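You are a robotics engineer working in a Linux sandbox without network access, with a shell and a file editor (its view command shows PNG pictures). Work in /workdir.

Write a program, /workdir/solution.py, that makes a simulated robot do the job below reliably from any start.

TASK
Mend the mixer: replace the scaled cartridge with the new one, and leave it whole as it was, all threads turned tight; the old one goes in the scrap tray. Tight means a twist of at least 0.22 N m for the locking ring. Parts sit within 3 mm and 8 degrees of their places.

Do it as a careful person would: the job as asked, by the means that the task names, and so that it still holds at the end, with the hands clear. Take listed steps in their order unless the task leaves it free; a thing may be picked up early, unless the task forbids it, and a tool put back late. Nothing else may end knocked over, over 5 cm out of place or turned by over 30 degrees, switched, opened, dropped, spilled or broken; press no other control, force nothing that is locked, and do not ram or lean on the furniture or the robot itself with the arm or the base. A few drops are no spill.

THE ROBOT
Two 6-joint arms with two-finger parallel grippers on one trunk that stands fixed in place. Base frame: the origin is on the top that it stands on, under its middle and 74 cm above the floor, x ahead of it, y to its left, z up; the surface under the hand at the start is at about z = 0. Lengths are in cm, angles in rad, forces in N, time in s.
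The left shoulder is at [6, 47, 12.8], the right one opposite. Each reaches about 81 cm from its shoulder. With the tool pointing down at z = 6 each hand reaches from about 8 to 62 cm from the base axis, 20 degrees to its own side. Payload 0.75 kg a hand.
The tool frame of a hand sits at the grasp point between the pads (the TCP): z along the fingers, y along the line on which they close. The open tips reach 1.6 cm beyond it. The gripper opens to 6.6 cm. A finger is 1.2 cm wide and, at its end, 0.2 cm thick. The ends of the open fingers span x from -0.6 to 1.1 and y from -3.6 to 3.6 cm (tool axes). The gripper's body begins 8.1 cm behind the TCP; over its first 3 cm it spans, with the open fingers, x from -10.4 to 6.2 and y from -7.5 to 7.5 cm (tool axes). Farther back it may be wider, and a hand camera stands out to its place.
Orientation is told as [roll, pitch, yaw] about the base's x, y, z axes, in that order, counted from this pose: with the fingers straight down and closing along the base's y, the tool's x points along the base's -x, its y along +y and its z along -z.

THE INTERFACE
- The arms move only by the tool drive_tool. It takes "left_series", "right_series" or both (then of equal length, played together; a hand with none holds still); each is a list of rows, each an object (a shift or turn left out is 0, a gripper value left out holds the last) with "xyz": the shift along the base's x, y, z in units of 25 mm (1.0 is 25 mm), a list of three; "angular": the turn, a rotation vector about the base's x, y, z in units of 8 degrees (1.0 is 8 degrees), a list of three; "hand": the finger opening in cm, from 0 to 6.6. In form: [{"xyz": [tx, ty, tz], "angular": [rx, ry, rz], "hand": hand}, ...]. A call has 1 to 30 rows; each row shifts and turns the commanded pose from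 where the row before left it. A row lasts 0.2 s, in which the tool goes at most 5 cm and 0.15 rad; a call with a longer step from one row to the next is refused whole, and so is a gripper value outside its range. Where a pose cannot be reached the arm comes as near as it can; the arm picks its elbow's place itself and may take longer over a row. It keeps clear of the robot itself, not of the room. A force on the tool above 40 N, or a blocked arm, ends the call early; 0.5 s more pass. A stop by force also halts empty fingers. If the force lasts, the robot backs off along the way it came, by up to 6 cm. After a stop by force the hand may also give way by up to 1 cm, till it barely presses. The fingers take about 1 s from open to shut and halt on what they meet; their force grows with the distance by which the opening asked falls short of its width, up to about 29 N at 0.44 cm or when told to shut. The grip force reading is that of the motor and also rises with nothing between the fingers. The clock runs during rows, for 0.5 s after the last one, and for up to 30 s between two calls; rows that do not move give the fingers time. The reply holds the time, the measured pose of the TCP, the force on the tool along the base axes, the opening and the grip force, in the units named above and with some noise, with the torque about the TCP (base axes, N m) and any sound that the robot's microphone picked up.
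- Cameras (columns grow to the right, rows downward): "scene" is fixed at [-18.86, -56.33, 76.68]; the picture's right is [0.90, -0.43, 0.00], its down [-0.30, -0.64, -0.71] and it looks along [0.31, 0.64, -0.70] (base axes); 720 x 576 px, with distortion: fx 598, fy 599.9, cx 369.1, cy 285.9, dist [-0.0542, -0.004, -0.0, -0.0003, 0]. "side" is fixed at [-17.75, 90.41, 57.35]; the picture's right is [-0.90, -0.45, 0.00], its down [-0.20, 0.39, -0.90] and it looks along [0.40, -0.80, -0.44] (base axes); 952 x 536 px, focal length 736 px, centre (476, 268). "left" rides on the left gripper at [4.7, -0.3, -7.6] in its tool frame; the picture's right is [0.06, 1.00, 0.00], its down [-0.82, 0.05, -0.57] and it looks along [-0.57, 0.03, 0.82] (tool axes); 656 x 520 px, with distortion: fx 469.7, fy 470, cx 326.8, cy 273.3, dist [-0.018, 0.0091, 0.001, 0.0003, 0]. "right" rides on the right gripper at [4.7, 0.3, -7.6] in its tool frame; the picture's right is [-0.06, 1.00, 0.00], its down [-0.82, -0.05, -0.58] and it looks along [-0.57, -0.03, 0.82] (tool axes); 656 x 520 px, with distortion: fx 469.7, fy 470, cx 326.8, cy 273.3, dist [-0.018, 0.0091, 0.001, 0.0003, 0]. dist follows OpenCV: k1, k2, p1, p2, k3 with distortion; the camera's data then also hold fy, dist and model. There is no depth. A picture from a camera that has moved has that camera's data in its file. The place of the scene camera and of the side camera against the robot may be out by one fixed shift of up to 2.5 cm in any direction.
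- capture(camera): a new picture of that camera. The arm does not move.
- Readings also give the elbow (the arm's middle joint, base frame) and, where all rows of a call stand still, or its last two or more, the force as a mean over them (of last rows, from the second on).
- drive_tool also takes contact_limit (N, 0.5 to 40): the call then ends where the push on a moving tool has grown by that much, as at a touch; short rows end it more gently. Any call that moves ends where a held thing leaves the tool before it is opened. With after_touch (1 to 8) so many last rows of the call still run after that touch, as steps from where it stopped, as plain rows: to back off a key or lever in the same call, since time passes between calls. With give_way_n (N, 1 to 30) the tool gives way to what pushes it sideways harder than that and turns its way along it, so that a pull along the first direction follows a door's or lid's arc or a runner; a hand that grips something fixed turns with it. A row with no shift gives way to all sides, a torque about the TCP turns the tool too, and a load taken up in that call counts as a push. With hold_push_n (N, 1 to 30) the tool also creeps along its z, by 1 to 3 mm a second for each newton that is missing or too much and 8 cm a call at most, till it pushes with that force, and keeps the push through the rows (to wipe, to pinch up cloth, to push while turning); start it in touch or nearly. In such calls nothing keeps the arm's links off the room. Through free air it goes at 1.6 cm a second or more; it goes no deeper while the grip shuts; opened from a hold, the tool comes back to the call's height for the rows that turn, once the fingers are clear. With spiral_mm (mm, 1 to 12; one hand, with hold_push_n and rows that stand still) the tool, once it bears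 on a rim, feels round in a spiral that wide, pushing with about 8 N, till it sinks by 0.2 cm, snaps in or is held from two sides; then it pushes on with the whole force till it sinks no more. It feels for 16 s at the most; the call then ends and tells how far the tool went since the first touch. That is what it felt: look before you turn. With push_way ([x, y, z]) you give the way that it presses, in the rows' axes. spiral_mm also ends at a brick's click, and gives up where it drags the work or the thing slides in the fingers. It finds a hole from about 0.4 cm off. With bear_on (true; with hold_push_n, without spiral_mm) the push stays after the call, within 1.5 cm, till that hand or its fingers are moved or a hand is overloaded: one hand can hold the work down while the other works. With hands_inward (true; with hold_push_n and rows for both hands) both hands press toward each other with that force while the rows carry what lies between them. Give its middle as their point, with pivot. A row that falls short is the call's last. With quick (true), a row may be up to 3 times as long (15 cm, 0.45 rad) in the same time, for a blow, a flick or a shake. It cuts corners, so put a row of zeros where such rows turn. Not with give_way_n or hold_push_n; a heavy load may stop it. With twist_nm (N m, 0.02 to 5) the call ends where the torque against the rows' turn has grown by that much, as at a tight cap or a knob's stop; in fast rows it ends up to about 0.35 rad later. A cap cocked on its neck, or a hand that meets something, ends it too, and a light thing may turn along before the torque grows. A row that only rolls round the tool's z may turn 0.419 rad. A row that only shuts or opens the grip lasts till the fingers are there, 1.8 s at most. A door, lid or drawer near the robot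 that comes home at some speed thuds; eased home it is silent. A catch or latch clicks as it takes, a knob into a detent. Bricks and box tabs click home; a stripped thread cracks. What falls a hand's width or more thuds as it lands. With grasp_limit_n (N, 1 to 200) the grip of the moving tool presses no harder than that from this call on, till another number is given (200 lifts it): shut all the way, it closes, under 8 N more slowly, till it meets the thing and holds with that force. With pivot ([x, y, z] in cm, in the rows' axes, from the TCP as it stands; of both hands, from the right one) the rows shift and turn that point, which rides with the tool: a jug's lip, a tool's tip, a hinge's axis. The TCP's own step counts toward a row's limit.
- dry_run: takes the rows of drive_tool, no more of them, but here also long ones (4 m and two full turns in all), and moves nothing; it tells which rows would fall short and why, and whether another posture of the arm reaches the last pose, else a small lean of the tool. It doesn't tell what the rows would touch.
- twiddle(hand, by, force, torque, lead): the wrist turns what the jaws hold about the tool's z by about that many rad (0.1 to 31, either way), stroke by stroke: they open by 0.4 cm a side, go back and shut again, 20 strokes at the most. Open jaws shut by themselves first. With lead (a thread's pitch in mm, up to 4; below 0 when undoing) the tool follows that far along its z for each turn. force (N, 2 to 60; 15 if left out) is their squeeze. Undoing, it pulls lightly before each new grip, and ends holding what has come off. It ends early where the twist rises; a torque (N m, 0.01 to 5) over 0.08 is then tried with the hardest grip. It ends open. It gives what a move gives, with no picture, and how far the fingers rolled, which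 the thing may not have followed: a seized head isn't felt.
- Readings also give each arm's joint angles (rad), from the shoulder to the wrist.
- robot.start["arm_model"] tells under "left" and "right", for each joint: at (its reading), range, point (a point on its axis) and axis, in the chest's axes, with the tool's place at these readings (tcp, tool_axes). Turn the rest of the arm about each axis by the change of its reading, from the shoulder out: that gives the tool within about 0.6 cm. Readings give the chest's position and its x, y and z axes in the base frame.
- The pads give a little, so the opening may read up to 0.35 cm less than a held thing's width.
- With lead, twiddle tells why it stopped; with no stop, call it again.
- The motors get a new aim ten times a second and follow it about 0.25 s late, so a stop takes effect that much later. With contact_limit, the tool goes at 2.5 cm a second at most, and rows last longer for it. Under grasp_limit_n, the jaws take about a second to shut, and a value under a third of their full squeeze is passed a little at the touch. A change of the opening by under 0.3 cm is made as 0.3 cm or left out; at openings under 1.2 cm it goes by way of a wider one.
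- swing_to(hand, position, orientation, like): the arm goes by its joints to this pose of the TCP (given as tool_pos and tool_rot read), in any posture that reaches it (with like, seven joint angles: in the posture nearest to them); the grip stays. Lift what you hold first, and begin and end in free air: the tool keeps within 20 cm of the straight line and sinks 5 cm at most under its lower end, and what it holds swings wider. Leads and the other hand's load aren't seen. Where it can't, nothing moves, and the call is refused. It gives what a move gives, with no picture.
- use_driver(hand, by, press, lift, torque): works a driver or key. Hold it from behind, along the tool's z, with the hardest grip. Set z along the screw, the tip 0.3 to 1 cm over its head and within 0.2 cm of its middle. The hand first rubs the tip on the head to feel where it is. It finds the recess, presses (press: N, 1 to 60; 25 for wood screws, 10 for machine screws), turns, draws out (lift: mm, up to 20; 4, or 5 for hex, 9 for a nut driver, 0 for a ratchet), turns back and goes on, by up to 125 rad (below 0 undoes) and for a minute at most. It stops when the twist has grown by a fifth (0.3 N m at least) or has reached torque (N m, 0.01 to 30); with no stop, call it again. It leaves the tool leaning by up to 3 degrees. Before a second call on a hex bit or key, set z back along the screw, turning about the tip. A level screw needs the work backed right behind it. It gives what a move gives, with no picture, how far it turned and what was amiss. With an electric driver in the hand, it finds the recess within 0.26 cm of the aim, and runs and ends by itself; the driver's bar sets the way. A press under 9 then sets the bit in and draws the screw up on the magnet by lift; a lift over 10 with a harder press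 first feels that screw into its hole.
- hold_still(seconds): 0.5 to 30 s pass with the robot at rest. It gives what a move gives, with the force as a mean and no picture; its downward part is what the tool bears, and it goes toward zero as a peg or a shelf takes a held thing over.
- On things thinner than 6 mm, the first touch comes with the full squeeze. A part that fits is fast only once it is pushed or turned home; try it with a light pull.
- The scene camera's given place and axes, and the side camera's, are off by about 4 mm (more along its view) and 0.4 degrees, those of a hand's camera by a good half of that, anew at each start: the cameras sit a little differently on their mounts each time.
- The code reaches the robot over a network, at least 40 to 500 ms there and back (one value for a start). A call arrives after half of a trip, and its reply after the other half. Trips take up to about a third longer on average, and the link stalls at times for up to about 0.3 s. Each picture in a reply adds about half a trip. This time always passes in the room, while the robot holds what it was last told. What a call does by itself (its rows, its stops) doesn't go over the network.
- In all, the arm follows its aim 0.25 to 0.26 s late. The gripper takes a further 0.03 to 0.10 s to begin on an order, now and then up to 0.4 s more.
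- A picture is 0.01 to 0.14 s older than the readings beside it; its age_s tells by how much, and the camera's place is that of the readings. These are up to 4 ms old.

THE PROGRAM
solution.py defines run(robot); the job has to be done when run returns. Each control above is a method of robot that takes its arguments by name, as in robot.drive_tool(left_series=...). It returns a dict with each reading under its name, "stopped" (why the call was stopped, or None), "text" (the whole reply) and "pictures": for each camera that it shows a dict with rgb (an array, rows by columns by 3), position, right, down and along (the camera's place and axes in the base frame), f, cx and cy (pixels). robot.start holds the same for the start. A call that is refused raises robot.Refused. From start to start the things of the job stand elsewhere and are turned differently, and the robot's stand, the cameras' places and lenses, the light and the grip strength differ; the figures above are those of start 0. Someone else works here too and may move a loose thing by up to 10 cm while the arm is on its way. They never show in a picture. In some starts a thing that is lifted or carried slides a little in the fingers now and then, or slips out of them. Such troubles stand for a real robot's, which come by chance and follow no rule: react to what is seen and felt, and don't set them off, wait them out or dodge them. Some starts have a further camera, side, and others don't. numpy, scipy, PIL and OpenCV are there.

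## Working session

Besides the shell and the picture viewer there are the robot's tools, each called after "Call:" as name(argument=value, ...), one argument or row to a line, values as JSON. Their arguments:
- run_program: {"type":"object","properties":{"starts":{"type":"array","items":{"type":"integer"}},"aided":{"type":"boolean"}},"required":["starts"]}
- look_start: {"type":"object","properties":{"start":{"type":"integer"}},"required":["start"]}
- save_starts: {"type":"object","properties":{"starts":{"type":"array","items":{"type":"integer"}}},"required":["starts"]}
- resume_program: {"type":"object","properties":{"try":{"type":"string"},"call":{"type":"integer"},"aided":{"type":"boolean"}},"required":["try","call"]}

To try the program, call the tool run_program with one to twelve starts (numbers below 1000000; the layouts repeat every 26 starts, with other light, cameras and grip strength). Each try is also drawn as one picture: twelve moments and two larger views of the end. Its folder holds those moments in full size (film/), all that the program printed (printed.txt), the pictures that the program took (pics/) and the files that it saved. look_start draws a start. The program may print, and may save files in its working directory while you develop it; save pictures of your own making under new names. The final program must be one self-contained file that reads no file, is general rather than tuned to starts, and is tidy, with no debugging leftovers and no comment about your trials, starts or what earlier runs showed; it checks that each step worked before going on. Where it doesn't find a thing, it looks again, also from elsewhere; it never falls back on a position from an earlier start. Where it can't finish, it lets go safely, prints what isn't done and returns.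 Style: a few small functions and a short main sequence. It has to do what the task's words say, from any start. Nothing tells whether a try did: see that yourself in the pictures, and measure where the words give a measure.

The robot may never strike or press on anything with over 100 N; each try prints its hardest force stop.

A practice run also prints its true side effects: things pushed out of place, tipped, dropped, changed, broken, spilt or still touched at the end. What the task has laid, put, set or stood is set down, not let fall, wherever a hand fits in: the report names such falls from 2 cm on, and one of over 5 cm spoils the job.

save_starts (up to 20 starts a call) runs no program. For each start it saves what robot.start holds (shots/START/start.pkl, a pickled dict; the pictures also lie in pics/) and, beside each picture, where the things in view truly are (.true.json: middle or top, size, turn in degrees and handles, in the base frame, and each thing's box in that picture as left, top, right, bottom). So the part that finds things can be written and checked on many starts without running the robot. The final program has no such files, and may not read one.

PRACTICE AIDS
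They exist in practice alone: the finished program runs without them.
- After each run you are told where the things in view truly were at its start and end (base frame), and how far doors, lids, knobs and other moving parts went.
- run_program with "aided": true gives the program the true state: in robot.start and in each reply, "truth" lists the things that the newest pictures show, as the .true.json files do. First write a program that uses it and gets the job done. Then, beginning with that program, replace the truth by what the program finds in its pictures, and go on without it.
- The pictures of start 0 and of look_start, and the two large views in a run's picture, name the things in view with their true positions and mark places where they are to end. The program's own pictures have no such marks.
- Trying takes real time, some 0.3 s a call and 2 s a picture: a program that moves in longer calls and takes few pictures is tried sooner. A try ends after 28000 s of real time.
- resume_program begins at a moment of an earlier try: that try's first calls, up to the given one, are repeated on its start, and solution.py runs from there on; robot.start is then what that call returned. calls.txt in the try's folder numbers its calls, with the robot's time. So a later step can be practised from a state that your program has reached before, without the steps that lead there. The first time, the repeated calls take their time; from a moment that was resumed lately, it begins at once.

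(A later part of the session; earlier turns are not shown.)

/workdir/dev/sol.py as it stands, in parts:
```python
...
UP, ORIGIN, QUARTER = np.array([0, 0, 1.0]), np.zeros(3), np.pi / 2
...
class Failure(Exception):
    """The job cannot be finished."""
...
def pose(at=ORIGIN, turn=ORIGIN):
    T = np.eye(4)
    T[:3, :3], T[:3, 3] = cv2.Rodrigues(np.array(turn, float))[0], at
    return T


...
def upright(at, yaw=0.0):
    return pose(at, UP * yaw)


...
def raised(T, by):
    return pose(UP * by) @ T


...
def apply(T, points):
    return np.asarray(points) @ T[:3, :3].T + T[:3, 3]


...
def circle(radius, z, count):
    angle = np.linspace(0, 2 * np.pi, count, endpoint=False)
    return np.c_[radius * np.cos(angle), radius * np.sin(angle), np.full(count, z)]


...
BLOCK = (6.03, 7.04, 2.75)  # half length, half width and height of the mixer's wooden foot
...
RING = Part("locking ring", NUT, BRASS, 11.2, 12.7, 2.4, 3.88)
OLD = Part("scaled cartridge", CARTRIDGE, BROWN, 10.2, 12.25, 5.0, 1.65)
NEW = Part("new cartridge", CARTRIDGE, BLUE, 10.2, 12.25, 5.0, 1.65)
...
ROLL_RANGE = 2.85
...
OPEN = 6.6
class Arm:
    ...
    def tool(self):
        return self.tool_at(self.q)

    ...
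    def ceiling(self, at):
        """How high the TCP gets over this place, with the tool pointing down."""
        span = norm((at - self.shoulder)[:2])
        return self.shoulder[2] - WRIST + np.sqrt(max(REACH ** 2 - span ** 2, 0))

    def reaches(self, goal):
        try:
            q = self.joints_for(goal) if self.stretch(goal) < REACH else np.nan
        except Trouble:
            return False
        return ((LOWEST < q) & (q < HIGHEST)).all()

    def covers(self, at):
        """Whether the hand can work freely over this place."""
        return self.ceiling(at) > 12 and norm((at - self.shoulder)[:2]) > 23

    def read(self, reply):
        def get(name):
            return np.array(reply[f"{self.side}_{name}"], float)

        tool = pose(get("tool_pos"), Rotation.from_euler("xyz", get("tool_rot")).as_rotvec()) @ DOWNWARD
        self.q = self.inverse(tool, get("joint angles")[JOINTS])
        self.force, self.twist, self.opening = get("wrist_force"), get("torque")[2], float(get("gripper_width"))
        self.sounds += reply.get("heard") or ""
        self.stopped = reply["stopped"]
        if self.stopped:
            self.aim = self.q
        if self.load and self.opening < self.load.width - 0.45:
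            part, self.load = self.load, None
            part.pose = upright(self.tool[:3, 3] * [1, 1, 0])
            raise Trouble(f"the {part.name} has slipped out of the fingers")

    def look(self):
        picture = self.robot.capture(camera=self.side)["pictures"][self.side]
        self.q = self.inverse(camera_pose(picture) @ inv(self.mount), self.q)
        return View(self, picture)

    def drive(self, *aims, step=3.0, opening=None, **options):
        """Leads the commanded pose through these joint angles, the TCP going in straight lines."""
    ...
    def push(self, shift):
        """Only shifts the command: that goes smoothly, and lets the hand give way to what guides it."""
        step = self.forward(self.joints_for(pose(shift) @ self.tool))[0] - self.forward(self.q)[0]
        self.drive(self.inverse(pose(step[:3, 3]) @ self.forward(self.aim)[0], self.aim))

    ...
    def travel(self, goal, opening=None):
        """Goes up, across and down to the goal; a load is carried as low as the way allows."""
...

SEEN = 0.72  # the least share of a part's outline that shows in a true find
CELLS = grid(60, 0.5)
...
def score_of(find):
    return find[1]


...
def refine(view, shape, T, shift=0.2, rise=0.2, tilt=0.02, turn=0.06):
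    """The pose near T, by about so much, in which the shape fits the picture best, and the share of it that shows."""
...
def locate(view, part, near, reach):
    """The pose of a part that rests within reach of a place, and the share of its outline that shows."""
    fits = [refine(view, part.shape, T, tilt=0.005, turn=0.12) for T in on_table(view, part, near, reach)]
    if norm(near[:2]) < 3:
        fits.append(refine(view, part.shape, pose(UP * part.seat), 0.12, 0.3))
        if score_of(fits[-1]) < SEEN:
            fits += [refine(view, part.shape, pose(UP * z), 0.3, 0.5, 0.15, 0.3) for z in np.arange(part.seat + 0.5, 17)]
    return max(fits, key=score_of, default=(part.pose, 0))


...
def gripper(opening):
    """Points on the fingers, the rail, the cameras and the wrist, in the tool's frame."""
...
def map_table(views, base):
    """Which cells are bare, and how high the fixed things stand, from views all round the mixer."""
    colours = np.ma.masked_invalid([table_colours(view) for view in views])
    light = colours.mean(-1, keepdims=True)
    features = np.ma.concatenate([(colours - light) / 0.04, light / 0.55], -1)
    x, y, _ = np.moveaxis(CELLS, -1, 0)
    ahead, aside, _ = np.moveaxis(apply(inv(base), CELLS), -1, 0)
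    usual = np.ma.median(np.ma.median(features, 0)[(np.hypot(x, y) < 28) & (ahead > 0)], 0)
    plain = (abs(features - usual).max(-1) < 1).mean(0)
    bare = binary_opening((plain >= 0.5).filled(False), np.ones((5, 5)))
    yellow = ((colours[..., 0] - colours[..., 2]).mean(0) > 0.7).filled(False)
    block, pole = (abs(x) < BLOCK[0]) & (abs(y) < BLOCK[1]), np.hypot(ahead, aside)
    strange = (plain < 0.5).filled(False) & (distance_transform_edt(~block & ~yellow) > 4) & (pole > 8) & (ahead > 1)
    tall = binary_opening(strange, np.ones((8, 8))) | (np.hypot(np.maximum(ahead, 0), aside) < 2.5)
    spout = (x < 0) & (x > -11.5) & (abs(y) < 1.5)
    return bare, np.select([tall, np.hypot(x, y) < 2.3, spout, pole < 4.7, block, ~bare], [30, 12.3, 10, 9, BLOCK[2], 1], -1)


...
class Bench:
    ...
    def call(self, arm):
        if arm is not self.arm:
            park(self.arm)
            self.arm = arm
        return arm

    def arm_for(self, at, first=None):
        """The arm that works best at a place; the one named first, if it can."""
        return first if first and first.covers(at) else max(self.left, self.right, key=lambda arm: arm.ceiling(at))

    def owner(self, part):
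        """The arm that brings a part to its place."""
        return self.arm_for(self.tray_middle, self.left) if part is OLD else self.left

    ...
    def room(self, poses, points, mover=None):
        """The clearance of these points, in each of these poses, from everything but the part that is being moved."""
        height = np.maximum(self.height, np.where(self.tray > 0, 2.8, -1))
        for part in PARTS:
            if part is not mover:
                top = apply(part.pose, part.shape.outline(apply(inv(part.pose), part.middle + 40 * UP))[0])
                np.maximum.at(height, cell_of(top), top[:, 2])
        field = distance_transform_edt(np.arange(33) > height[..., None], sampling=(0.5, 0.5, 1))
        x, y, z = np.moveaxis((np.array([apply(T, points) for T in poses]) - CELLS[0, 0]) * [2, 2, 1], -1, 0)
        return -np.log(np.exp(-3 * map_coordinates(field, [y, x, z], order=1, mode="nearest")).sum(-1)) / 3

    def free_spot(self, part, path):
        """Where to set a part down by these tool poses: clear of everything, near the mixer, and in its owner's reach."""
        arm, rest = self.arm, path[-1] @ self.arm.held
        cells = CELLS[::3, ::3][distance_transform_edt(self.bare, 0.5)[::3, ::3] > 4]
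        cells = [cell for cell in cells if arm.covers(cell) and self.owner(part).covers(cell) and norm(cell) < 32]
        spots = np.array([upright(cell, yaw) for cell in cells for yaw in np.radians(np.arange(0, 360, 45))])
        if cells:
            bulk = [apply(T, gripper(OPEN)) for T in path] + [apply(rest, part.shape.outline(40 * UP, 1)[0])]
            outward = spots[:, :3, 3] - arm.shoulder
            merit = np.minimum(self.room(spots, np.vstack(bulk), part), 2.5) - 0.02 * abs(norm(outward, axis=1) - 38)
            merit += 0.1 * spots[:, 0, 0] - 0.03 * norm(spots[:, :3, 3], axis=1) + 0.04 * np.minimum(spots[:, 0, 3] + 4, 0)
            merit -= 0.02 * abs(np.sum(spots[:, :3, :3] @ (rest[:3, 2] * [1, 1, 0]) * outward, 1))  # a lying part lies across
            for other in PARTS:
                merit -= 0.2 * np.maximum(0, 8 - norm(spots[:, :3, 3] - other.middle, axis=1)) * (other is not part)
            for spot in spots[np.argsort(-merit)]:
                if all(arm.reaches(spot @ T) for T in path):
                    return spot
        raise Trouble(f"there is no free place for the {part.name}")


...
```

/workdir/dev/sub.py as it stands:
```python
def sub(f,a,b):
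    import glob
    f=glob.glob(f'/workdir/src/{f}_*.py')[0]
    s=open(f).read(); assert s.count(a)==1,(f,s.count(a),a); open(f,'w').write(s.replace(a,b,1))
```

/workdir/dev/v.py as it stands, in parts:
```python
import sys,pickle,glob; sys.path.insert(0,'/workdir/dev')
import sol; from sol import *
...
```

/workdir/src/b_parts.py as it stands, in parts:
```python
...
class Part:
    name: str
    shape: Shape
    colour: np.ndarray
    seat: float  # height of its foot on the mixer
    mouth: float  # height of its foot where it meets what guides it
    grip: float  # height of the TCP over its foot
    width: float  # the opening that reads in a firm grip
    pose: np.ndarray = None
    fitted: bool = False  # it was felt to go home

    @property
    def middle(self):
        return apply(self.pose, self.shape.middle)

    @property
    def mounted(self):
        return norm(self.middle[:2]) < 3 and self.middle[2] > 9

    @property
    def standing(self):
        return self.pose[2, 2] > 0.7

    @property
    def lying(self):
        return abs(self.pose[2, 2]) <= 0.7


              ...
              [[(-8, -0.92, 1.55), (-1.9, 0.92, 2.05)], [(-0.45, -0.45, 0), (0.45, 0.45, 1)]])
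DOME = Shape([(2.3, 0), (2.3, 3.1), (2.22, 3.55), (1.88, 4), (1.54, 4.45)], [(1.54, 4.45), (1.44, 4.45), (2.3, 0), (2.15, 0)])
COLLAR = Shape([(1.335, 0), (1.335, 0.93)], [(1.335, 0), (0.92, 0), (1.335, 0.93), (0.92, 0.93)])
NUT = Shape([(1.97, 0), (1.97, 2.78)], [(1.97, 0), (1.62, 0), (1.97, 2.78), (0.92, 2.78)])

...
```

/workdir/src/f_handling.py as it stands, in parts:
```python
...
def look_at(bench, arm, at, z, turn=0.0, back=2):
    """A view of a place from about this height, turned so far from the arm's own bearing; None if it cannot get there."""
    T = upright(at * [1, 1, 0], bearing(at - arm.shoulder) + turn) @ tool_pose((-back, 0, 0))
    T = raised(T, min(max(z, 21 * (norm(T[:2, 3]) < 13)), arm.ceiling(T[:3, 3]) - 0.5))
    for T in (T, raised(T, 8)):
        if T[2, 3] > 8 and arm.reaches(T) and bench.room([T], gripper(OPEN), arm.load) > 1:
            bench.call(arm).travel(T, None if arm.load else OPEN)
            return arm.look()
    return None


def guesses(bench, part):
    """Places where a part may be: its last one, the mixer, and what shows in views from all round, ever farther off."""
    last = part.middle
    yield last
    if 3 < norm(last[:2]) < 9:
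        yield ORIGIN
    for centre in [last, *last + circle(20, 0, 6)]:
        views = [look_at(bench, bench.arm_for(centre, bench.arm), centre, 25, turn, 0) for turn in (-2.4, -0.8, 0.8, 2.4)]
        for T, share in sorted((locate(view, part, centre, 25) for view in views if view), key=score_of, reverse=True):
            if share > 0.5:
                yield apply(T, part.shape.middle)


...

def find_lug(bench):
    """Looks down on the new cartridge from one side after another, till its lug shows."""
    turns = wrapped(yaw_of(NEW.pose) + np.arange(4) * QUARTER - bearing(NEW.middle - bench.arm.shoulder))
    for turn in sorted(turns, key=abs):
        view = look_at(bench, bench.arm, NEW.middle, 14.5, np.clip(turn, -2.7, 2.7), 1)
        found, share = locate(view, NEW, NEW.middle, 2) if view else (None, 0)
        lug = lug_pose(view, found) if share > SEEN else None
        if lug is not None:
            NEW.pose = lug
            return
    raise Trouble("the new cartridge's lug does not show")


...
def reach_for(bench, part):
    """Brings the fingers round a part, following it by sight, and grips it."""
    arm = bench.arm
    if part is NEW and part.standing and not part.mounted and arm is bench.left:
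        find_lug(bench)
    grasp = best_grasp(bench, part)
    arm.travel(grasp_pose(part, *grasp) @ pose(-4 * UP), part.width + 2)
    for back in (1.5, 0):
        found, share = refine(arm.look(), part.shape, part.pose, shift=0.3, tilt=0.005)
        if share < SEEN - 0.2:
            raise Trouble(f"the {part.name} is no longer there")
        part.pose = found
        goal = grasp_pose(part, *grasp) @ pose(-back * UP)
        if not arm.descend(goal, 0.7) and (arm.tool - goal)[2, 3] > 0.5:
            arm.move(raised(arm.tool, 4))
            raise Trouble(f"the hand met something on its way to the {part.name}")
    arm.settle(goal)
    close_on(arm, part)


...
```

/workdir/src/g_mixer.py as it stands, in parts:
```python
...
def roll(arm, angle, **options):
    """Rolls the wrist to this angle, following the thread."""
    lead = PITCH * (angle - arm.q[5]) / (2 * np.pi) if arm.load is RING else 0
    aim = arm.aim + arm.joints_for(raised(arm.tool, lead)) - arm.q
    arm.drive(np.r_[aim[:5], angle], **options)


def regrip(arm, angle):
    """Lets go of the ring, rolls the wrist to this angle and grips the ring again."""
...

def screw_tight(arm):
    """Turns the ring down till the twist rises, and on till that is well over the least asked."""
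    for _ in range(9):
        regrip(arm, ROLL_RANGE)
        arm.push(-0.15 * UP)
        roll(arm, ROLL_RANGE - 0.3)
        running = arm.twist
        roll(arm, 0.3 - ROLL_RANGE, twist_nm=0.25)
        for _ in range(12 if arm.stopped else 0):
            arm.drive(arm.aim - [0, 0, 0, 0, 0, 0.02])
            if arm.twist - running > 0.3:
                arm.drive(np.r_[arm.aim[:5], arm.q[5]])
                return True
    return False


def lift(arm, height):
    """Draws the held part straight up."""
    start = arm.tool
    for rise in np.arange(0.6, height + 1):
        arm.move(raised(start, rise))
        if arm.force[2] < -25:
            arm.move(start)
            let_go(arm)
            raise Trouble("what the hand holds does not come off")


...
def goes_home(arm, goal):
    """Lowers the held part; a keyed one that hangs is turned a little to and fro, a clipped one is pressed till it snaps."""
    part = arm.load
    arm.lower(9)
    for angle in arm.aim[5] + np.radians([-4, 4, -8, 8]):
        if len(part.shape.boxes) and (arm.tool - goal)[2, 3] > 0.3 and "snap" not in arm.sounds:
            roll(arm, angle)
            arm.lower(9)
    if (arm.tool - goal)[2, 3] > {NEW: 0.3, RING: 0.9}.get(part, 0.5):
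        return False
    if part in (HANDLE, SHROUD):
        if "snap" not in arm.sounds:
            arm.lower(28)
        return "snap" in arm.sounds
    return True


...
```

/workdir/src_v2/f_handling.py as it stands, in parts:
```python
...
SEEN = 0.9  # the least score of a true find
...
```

```bash
cd /workdir; cat > /tmp/e.py <<'E'
import sys; sys.path.insert(0,'/workdir/dev')
from sub import sub
sub('b','[(2.3, 0), (2.3, 3.1), (2.22, 3.55), (1.88, 4), (1.54, 4.45)], [(1.54, 4.45), (1.44, 4.45), (2.3, 0), (2.15, 0)]','[(2.31, 0), (2.31, 3.15), (2.25, 3.55), (1.98, 4), (1.53, 4.42)], [(1.44, 4.42), (2.31, 0), (2.15, 0)]')
sub('b','[(1.97, 0), (1.97, 2.78)], [(1.97, 0), (1.62, 0), (1.97, 2.78), (0.92, 2.78)]','[(1.98, 0), (1.98, 2.68), (1.89, 2.83)], [(1.98, 0), (1.62, 0), (1.89, 2.83), (0.98, 2.83)]')
sub('b','''    fitted: bool = False  # it was felt to go home
''','''    fallen: bool = False  # it slipped out, and has not been seen since
    fitted: bool = False  # it was felt to go home
''')
sub('c','part.pose = upright(self.tool[:3, 3] * [1, 1, 0])','part.pose, part.fallen = upright(self.tool[:3, 3] * [1, 1, 0]), True')
sub('c','''            if self.stopped:
                break
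''','''            if self.stopped:
                break
        if abs(self.aim - self.q).max() > 0.15:
            self.aim = self.q
''')
sub('d','SEEN = 0.72 ','SEEN = 0.66 ')
sub('d','''            fits += [refine(view, part.shape, pose(UP * z), 0.3, 0.5, 0.15, 0.3) for z in np.arange(part.seat + 0.5, 17)]
''','''            fits += [refine(view, part.shape, pose(UP * z), 0.3, 0.5, 0.15, 0.3) for z in np.arange(part.seat + 0.5, 17)]
        fits = [(T, share) for T, share in fits if not 5 < T[2, 3] < part.seat - 0.4]
''')
sub('d','refine(view, part.shape, T, tilt=0.005, turn=0.12)','refine(view, part.shape, T, rise=0.1, tilt=0.005, turn=0.12)')
sub('e','''        return first if first and first.covers(at) else max(self.left, self.right, key=lambda arm: arm.ceiling(at))
''','''        if norm(at[:2]) < 8:
            return self.left
        return first if first.covers(at) else max(self.left, self.right, key=lambda arm: arm.ceiling(at))
''')
sub('e','def arm_for(self, at, first=None):','def arm_for(self, at, first):')
sub('e','''    tall = binary_opening(strange, np.ones((8, 8))) | (np.hypot(np.maximum(ahead, 0), aside) < 2.5)
    spout = (x < 0) & (x > -11.5) & (abs(y) < 1.5)
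    return bare, np.select([tall, np.hypot(x, y) < 2.3, spout, pole < 4.7, block, ~bare], [30, 12.3, 10, 9, BLOCK[2], 1], -1)
''','''    things = [(np.hypot(np.maximum(ahead, 0), aside) < 2.5, 50), (binary_opening(strange, np.ones((8, 8))), 27),
              (np.hypot(x, y) < 2.3, OLD.mouth), ((x < 0) & (x > -11.5) & (abs(y) < 1.5), 10), (pole < 4.7, 9),
              (block, BLOCK[2]), (~bare, 1)]
    return bare, np.select(*zip(*things), -1)
''')
sub('e','np.arange(33) > height','np.arange(36) > height')
sub('e','- 0.02 * abs(norm(outward, axis=1) - 38)','- 0.04 * abs(norm(outward, axis=1) - 38)')
s=open('/workdir/src/f_handling.py').read()
a,b=s.index('def guesses'),s.index('def find_lug')
s=s[:a]+'''def look_closely(bench, part, at):
    """The pose of a part about a place, the share of it that shows, and the view; from a second side if the first fails."""
    finds = [(None, 0, None)]
    for turn in (0, 1.6):
        view = look_at(bench, bench.arm_for(at, bench.owner(part)), at, 15, turn)
        finds += [(*locate(view, part, at, 3), view)] if view else []
        if score_of(finds[-1]) > SEEN:
            break
    return max(finds, key=score_of)


def look_round(bench, part, centre):
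    """Places where views from all round a centre seem to show a part."""
    views = [look_at(bench, bench.arm_for(centre, bench.arm), centre, 25, turn, 0) for turn in (-2.4, -0.8, 0.8, 2.4)]
    places = [ORIGIN] if norm(centre[:2]) < 9 else []
    for T, share in [locate(view, part, centre, 25) for view in views if view]:
        place = apply(T, part.shape.middle)
        places += [place] if share > 0.5 and all(norm((place - other)[:2]) > 1.5 for other in places) else []
    return places


def search(bench, part):
    """Finds a part at its last place or, if it has gone, ever farther round that; returns the close view that shows it."""
    last = part.middle
    best = look_closely(bench, part, last)
    for centre in [last, *last + circle(20, 0, 6)]:
        if score_of(best) < (0.9 if part.fallen else SEEN):
            finds = [look_closely(bench, part, place) for place in look_round(bench, part, centre)]
            best, part.fallen = max([best, *finds], key=score_of), False
    if score_of(best) < SEEN:
        raise Failure(f"the {part.name} is nowhere to be seen")
    (part.pose, _, view), part.fallen = best, False
    bench.call(view.arm)
    return view


'''+s[b:]
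s=s.replace('''    for T in (T, raised(T, 8)):
        if T[2, 3] > 8 and arm.reaches(T) and bench.room([T], gripper(OPEN), arm.load) > 1:
            bench.call(arm).travel(T, None if arm.load else OPEN)
            return arm.look()
    return None
''','''    ahead = apply(inv(arm.base), T[:3, 3])[0]
    if T[2, 3] < 8 or ahead < -3 or not arm.reaches(T) or bench.room([T], gripper(OPEN), arm.load) < 0.3:
        return None
    bench.call(arm).travel(T, None if arm.load else OPEN)
    return arm.look()
''')
s=s.replace('shift=0.3, tilt=0.005)','shift=0.3, rise=0.1, tilt=0.005)')
open('/workdir/src/f_handling.py','w').write(s)
s=open('/workdir/src/g_mixer.py').read()
a,b=s.index('def screw_tight'),s.index('def lift')
s=s[:a]+'''def tighten(arm, running):
    """Turns on by a degree at a time; tells whether the twist got well over the least asked."""
    peak = arm.twist
    for _ in range(10):
        if peak < running + 0.33:
            arm.drive(arm.aim - [0, 0, 0, 0, 0, 0.02])
            peak = max(peak, arm.twist)
    arm.drive(np.r_[arm.aim[:5], arm.q[5]])
    return peak > running + 0.27


def screw_down(arm):
    """Turns the ring down, stroke by stroke, till it is tight."""
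    running = None  # the twist that reads while the ring turns freely
    for _ in range(9):
        regrip(arm, ROLL_RANGE)
        arm.push(-0.15 * UP)
        for angle in np.linspace(ROLL_RANGE - 0.3, 0.1 - ROLL_RANGE, 4):
            roll(arm, angle, twist_nm=0.25)
            running = running or arm.twist
            if (arm.stopped or arm.twist > running + 0.1) and tighten(arm, running):
                return True
    return False


'''+s[b:]
s=s.replace('screw_tight(arm)','screw_down(arm)').replace('{NEW: 0.3, RING: 0.9}','{NEW: 0.25, RING: 0.9}').replace('(arm.tool - goal)[2, 3] > 0.3 and','(arm.tool - goal)[2, 3] > 0.25 and')
open('/workdir/src/g_mixer.py','w').write(s)
E
python3 /tmp/e.py; dev/build.sh; cd dev;  python3 ev.py "[('022',s) for s in (0,5,7,13)]+[('015',13),('015',7)]" | grep -E 'shroud|ring'
```

```text
('ng ring', 'NEG') 9 share [0.63 0.61 0.61 0.61] 0.59
('ng ringl', 'hand') 8 mean [ 0.04 -0.08  0.03  1.08  0.  ] sd [0.13 0.16 0.09 0.51 0.01] share [0.27 0.93 0.93 0.94] 0.94
('ng ringl', 'mixer') 16 mean [-0.04  0.01  0.12  0.9  -0.  ] sd [0.05 0.09 0.08 0.65 0.  ] share [0.82 0.82 0.82 0.83] 0.87
('ng ringl', 'table') 10 mean [ 0.02 -0.01  0.04  0.63  0.  ] sd [0.08 0.14 0.07 0.12 0.  ] share [0.94 0.94 0.98 0.99] 1.0
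('shroud', 'NEG') 21 share [0.67 0.67 0.66 0.64] 0.6
('shrouds', 'hand') 13 mean [ 0.04 -0.04  0.16  2.64 -0.02] sd [0.08 0.07 0.08 0.97 0.03] share [0.87 0.88 0.91 0.91] 0.92
('shrouds', 'mixer') 16 mean [ 0.01 -0.01  0.    0.64  0.  ] sd [0.05 0.06 0.06 0.18 0.  ] share [0.72 0.72 0.75 0.76] 0.79
('shrouds', 'table') 10 mean [ 0.04 -0.09 -0.27  0.37 -0.  ] sd [0.05 0.1  0.23 0.2  0.  ] share [0.82 0.82 0.85 0.88] 0.89
```

```bash
cd /workdir; ls; wc -l src/*.py
```

```text
dev
out
pics
runs
shots
solution.py
src
src_v1
src_v2
start0
  140 src/a_geometry.py
   53 src/b_parts.py
  191 src/c_arm.py
  249 src/d_vision.py
  152 src/e_bench.py
  180 src/f_handling.py
  190 src/g_mixer.py
 1155 total
```

```bash
cd /workdir; cat src/a_geometry.py src/b_parts.py src/c_arm.py
```

```text
"""Mends the mixer: takes it apart, swaps its cartridge and puts it together again.

Poses are 4 x 4 matrices, lengths are in cm. Once an arm is calibrated it works in the mixer's
frame: the origin is on the table under the mixer's axis, and the spout points along -x.
"""
from dataclasses import dataclass
from itertools import product

import cv2
import numpy as np
from numpy.linalg import inv, norm
from scipy.ndimage import binary_opening, distance_transform_edt, label, map_coordinates
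from scipy.optimize import least_squares
from scipy.spatial.distance import cdist
from scipy.spatial.transform import Rotation

UP, ORIGIN, QUARTER = np.array([0, 0, 1.0]), np.zeros(3), np.pi / 2
DOWNWARD = np.diag([-1.0, 1, -1, 1])


class Trouble(Exception):
    """A step did not work, and may be tried again."""


class Failure(Exception):
    """The job cannot be finished."""


# ---------------------------------------------------------------- geometry

def pose(at=ORIGIN, turn=ORIGIN):
    T = np.eye(4)
    T[:3, :3], T[:3, 3] = cv2.Rodrigues(np.array(turn, float))[0], at
    return T


def frame(at, axes):
    return pose(at, Rotation.from_matrix(np.transpose(axes)).as_rotvec())


def upright(at, yaw=0.0):
    return pose(at, UP * yaw)


def tool_pose(at, yaw=0.0, lean=0.0):
    """The tool pointing down, but for a lean about the line on which the fingers close."""
    return upright(at, yaw) @ pose(turn=(0, lean, 0)) @ DOWNWARD


def raised(T, by):
    return pose(UP * by) @ T


def turned(T, by):
    return T @ pose(turn=UP * by)


def apply(T, points):
    return np.asarray(points) @ T[:3, :3].T + T[:3, 3]


def yaw_of(T):
    return np.arctan2(-T[0, 1], T[1, 1])


def bearing(way):
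    return np.arctan2(way[1], way[0])


def wrapped(angle):
    return (angle + np.pi) % (2 * np.pi) - np.pi


def difference(goal, T):
    """The shift and the rotation vector that lead from T to the goal."""
    return np.r_[goal[:3, 3] - T[:3, 3], Rotation.from_matrix(goal[:3, :3] @ T[:3, :3].T).as_rotvec()]


def circle(radius, z, count):
    angle = np.linspace(0, 2 * np.pi, count, endpoint=False)
    return np.c_[radius * np.cos(angle), radius * np.sin(angle), np.full(count, z)]


def grid(radius, step):
    """A square of points on the table, round the origin."""
    x, y = np.meshgrid(*[np.arange(-radius, radius + step / 2, step)] * 2)
    return np.dstack([x, y, np.zeros_like(x)])


class Shape:
    """A turned body (its radius over its height) with circular rims and attached boxes."""

    def __init__(self, profile, rims, boxes=()):
        self.profile, self.rims, self.boxes = np.array(profile, float), rims, np.array(boxes, float)
        self.radius, self.height = self.profile.max(0)
        self.middle = UP * self.height / 2

    def resting(self, T):
        """The pose, turned like T, in which the body lies on the table over the origin."""
        T = pose(-apply(T, self.middle)) @ T
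        return raised(T, -min(apply(T, circle(radius, z, 24))[:, 2].min() for radius, z in self.profile))

    def hides(self, points, eye):
        way = eye - points
        X = points + way / norm(way, axis=1, keepdims=True) * np.arange(0.08, 9, 0.08)[:, None, None]
        radius = np.interp(X[..., 2], self.profile[:, 1], self.profile[:, 0], left=0, right=0)
        inside = np.hypot(X[..., 0], X[..., 1]) < radius - 0.02
        for low, high in self.boxes:
            inside |= ((X > low + 0.01) & (X < high - 0.01)).all(-1)
        return inside.any(0)

    def straight_edges(self, eye):
        for low, high in self.boxes:
            for corner in np.array(list(np.ndindex(2, 2, 2))):
                for k in np.flatnonzero(corner == 0):
                    yield np.where(corner, high, low), np.where(corner + np.eye(3)[k], high, low)
        for (r0, z0), (r1, z1) in zip(self.profile, self.profile[1:]):
            graze = (r0 + (r1 - r0) / (z1 - z0) * (eye[2] - z0)) / (np.hypot(*eye[:2]) + 1e-6)
            for side in (-1, 1) if abs(graze) < 1 else ():
                turn = upright(ORIGIN, bearing(eye) + side * np.arccos(graze))
                yield apply(turn, [(r0, 0, z0), (r1, 0, z1)])

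    def outline(self, eye, gap=0.2):
        """Points on the edges that show from the eye, and the ways in which these edges run."""
        rings = [circle(radius, z, int(6.3 * radius / gap)) for radius, z in self.rims]
        for below, (radius, z), above in zip(self.profile, self.profile[1:], self.profile[2:]):
            ring = circle(radius, z, int(6.3 * radius / gap))
            facing = [(z1 - z0) * (ring[:, :2] @ eye[:2] / radius - radius) > (r1 - r0) * (eye[2] - z)
                      for (r0, z0), (r1, z1) in ((below, (radius, z)), ((radius, z), above))]
            rings.append(ring[facing[0] != facing[1]])
        lines = [(ring, np.cross(UP, ring)) for ring in rings]
        for a, b in self.straight_edges(eye):
            count = round(norm(b - a) / gap)
            lines.append((a + (b - a) * (np.arange(count)[:, None] + 0.5) / count, np.tile(b - a, (count, 1))))
        points, ways = (np.vstack(column) for column in zip(*lines))
        shown = ~self.hides(points, eye)
        return points[shown], ways[shown] / norm(ways[shown], axis=1, keepdims=True)

    def moved(self, T, move):
        return T @ pose(self.middle + move[:3], move[3:]) @ pose(-self.middle)
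# ---------------------------------------------------------------- the parts

BLOCK = (6.03, 7.04, 2.75)  # half length, half width and height of the mixer's wooden foot
DOTS = np.array([[-0.78, 0.4, 2.3], [-0.78, -0.4, 2.3]])  # red and blue, on the handle
RED, BRASS, BROWN, BLUE, YELLOW = np.array([[7, -7, 0], [0, 8, -8], [11, 0, -11], [-14, 0, 14], [2.5, 2.5, -5]])
PITCH = 0.15  # of the locking ring's thread


@dataclass(eq=False)
class Part:
    name: str
    shape: Shape
    colour: np.ndarray
    seat: float  # height of its foot on the mixer
    mouth: float  # height of its foot where it meets what guides it
    grip: float  # height of the TCP over its foot
    width: float  # the opening that reads in a firm grip
    pose: np.ndarray = None
    fallen: bool = False  # it slipped out, and has not been seen since
    fitted: bool = False  # it was felt to go home

    @property
    def middle(self):
        return apply(self.pose, self.shape.middle)

    @property
    def mounted(self):
        return norm(self.middle[:2]) < 3 and self.middle[2] > 9

    @property
    def standing(self):
        return self.pose[2, 2] > 0.7

    @property
    def lying(self):
        return abs(self.pose[2, 2]) <= 0.7


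BARREL = Shape([(1.27, 0), (1.27, 3.2), (0.88, 3.21), (0.88, 4.83), (0.83, 4.93)], [(1.27, 0), (1.27, 3.2), (0.88, 3.2), (0.83, 4.93)])
CARTRIDGE = Shape(BARREL.profile, BARREL.rims, [[(-0.38, -0.38, 4.93), (0.38, 0.38, 6.6)], [(-1.55, -0.2, 1.5), (-1.27, 0.2, 2)]])
LEVER = Shape([(2, 0), (2, 1.94), (1.7, 2.38)], [(2, 0), (1.7, 2.38)],
              [[(-8, -0.92, 1.55), (-1.9, 0.92, 2.05)], [(-0.45, -0.45, 0), (0.45, 0.45, 1)]])
DOME = Shape([(2.31, 0), (2.31, 3.15), (2.25, 3.55), (1.98, 4), (1.53, 4.42)], [(1.44, 4.42), (2.31, 0), (2.15, 0)])
COLLAR = Shape([(1.335, 0), (1.335, 0.93)], [(1.335, 0), (0.92, 0), (1.335, 0.93), (0.92, 0.93)])
NUT = Shape([(1.98, 0), (1.98, 2.68), (1.89, 2.83)], [(1.98, 0), (1.62, 0), (1.89, 2.83), (0.98, 2.83)])

HANDLE = Part("handle", LEVER, None, 15.3, 16.8, 2.2, 3.9)
SHROUD = Part("shroud", DOME, None, 10.8, 14.0, 2.8, 4.42)
LIMITER = Part("heat limiter", COLLAR, RED, 14.0, 15.15, 1.85, 2.55)
RING = Part("locking ring", NUT, BRASS, 11.2, 12.7, 2.4, 3.88)
OLD = Part("scaled cartridge", CARTRIDGE, BROWN, 10.2, 12.25, 5.0, 1.65)
NEW = Part("new cartridge", CARTRIDGE, BLUE, 10.2, 12.25, 5.0, 1.65)
PARTS = (HANDLE, SHROUD, LIMITER, RING, OLD, NEW)
# ---------------------------------------------------------------- the arms

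JOINTS = [0, 1, 3, 4, 5, 6]
ROLL_RANGE = 2.85
LOWEST, HIGHEST = np.array([[-2.9, -1.7, 0.1, -1.6, 0.35, -ROLL_RANGE], [2.9, 1.15, 2.55, 1.6, 2.1, ROLL_RANGE]])
REACH = 58.5  # from the shoulder to the wrist
WRIST = 20  # from there to the TCP
OPEN = 6.6


class Arm:
    """Kinematics, calibration and plain motions of one arm."""

    def __init__(self, robot, side):
        self.robot, self.side = robot, side
        model, chest = robot.start["arm_model"][side], robot.start["chest position"]
        self.zero, points, axes = (np.array(model[key], float)[JOINTS] for key in ("at", "point", "axis"))
        self.points, self.axes = points + chest, axes / norm(axes, axis=1, keepdims=True)
        self.rest = frame(np.add(model["tcp"], chest), model["tool_axes"])
        self.error = np.zeros(15)  # of the joints, of the camera's mount, and the place of the base
        self.sounds, self.load, self.held = "", None, None  # the part in the fingers, its pose in the tool's frame
        self.read(robot.start)
        self.aim = self.q
        self.mount = inv(self.forward(self.q)[0]) @ camera_pose(robot.start["pictures"][side])

    def forward(self, q):
        """The tool's pose in the base frame and the Jacobian, both by the nominal model."""
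        T, points, axes = np.eye(4), [], []
        for point, axis, angle in zip(self.points, self.axes, q - self.zero):
            points.append(apply(T, point))
            axes.append(T[:3, :3] @ axis)
            T = T @ pose(point, axis * angle) @ pose(-point)
        T = T @ self.rest
        return T, np.c_[np.cross(axes, T[:3, 3] - points), axes].T

    def inverse(self, goal, q):
        for _ in range(80):
            T, jacobian = self.forward(q)
            step = np.linalg.solve(jacobian, difference(goal, T))
            q = q + step * min(1, 0.2 / (abs(step[:5]).max() + 1e-12))
            if abs(step).max() < 1e-5:
                return np.r_[q[:5], wrapped(q[5])]
        raise Trouble(f"the {self.side} arm does not reach {goal[:3, 3].round()}")

    @property
    def base(self):
        return upright(np.r_[self.error[12:14], 0], self.error[14])

    @property
    def shoulder(self):
        return apply(self.base, self.points[1])

    @property
    def tool(self):
        return self.tool_at(self.q)

    def tool_at(self, q):
        return self.base @ self.forward(q + self.error[:6])[0]

    def joints_for(self, goal):
        q = self.inverse(inv(self.base) @ goal, self.q + self.error[:6]) - self.error[:6]
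        return np.r_[q[:5], wrapped(q[5])]

    def stretch(self, goal):
        wrist = apply(goal @ inv(self.rest), self.points[4])
        return norm(wrist - self.shoulder)

    def ceiling(self, at):
        """How high the TCP gets over this place, with the tool pointing down."""
        span = norm((at - self.shoulder)[:2])
        return self.shoulder[2] - WRIST + np.sqrt(max(REACH ** 2 - span ** 2, 0))

    def reaches(self, goal):
        try:
            q = self.joints_for(goal) if self.stretch(goal) < REACH else np.nan
        except Trouble:
            return False
        return ((LOWEST < q) & (q < HIGHEST)).all()

    def covers(self, at):
        """Whether the hand can work freely over this place."""
        return self.ceiling(at) > 12 and norm((at - self.shoulder)[:2]) > 23

    def read(self, reply):
        def get(name):
            return np.array(reply[f"{self.side}_{name}"], float)

        tool = pose(get("tool_pos"), Rotation.from_euler("xyz", get("tool_rot")).as_rotvec()) @ DOWNWARD
        self.q = self.inverse(tool, get("joint angles")[JOINTS])
        self.force, self.twist, self.opening = get("wrist_force"), get("torque")[2], float(get("gripper_width"))
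        self.sounds += reply.get("heard") or ""
        self.stopped = reply["stopped"]
        if self.stopped:
            self.aim = self.q
        if self.load and self.opening < self.load.width - 0.45:
            part, self.load = self.load, None
            part.pose, part.fallen = upright(self.tool[:3, 3] * [1, 1, 0]), True
            raise Trouble(f"the {part.name} has slipped out of the fingers")

    def look(self):
        picture = self.robot.capture(camera=self.side)["pictures"][self.side]
        self.q = self.inverse(camera_pose(picture) @ inv(self.mount), self.q)
        return View(self, picture)

    def drive(self, *aims, step=3.0, opening=None, **options):
        """Leads the commanded pose through these joint angles, the TCP going in straight lines."""
        poses = [self.forward(self.aim)[0]]
        for aim in aims:
            start, (end, jacobian), change = poses[-1], self.forward(aim), aim - self.aim
            shift, angle = end[:3, 3] - start[:3, 3], norm(jacobian[3:] @ change)
            count = int(max(norm(shift) / step, angle / 0.12)) + 1
            for share in np.arange(1, count + 1) / count:
                poses.append(self.forward(self.aim + share * change)[0])
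                poses[-1][:3, 3] = start[:3, 3] + share * shift
            self.aim = aim
        steps = [difference(b, a) for a, b in zip(poses, poses[1:])]
        rows = [dict(xyz=list(s[:3] / 2.5), angular=list(np.degrees(s[3:]) / 8)) for s in steps] or [{}]
        if opening is not None:
            rows[0]["hand"] = opening
        for first in range(0, len(rows), 30):
            self.read(self.robot.drive_tool(**{f"{self.side}_series": rows[first:first + 30]}, **options))
            if self.stopped:
                break
        if abs(self.aim - self.q).max() > 0.15:
            self.aim = self.q

    def move(self, goal):
        """Goes to a pose, leading the command by as much as the soft joints now trail it."""
        self.drive(self.joints_for(goal) + self.aim - self.q)

    def push(self, shift):
        """Only shifts the command: that goes smoothly, and lets the hand give way to what guides it."""
        step = self.forward(self.joints_for(pose(shift) @ self.tool))[0] - self.forward(self.q)[0]
        self.drive(self.inverse(pose(step[:3, 3]) @ self.forward(self.aim)[0], self.aim))

    def steer(self, goal):
        """Corrects what is left to a goal near by."""
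        error = difference(goal, self.tool)
        if norm(error[3:]) > 0.02:
            self.move(goal)
        else:
            self.push(error[:3] * [0.7, 0.7, 1])

    def travel(self, goal, opening=None):
        """Goes up, across and down to the goal; a load is carried as low as the way allows."""
        start, end = self.tool, self.joints_for(goal)
        places = np.linspace(start[:3, 3], goal[:3, 3], int(norm((goal - start)[:2, 3]) / 3) + 2)
        for place in places:
            safe = np.interp(norm(place[:2]), [11, 16], [21.5, 12.5]) if self.load else 24 * (len(places) > 3)
            place[2] = min(max(place[2], safe, 11), max(self.ceiling(place), 8))
        aims = np.array([self.joints_for(tool_pose(place)) for place in places])
        aims[:, 5] = np.linspace(self.q[5], end[5], len(aims))
        self.drive(*np.vstack([aims, end]) + self.aim - self.q, opening=opening)
        if norm((goal - self.tool)[:3, 3]) > 2.5:
            raise Trouble(f"the {self.side} arm was held up on its way ({self.stopped})")

    def settle(self, goal):
        for _ in range(4):
            if norm((goal - self.tool)[:3, 3]) > 0.15:
                self.steer(goal)

    def descend(self, goal, step=1.0):
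        """Steers down the vertical through the goal in short steps; tells whether the way was free."""
        height = self.tool[2, 3] - goal[2, 3]
        for left in np.linspace(height, 0, int(abs(height) / step) + 2)[1:]:
            self.steer(raised(goal, left))
            if self.force[2] > 11:
                return False
        return True

    def lower(self, force):
        """Lowers the hand in small steps till it bears with this force, or something snaps."""
        self.sounds = ""
        for _ in range(40):
            z = self.tool[2, 3]
            self.push(-0.2 * UP)
            if "snap" in self.sounds or self.force[2] > force and self.tool[2, 3] > z - 0.1 or self.force[2] > 28:
                return

    def relieve(self):
        for _ in range(5):
            if self.force[2] > 4:
                self.push(UP * self.force[2] / 45)

    def grip(self, opening):
        self.drive(opening=opening)

    def swing(self, at, yaw):
        """Goes to a place in the base frame, with the tool pointing down."""
        self.read(self.robot.swing_to(hand=self.side, position=list(at), orientation=[0, 0, yaw]))
        self.aim = self.inverse(tool_pose(at, yaw), self.q)
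```

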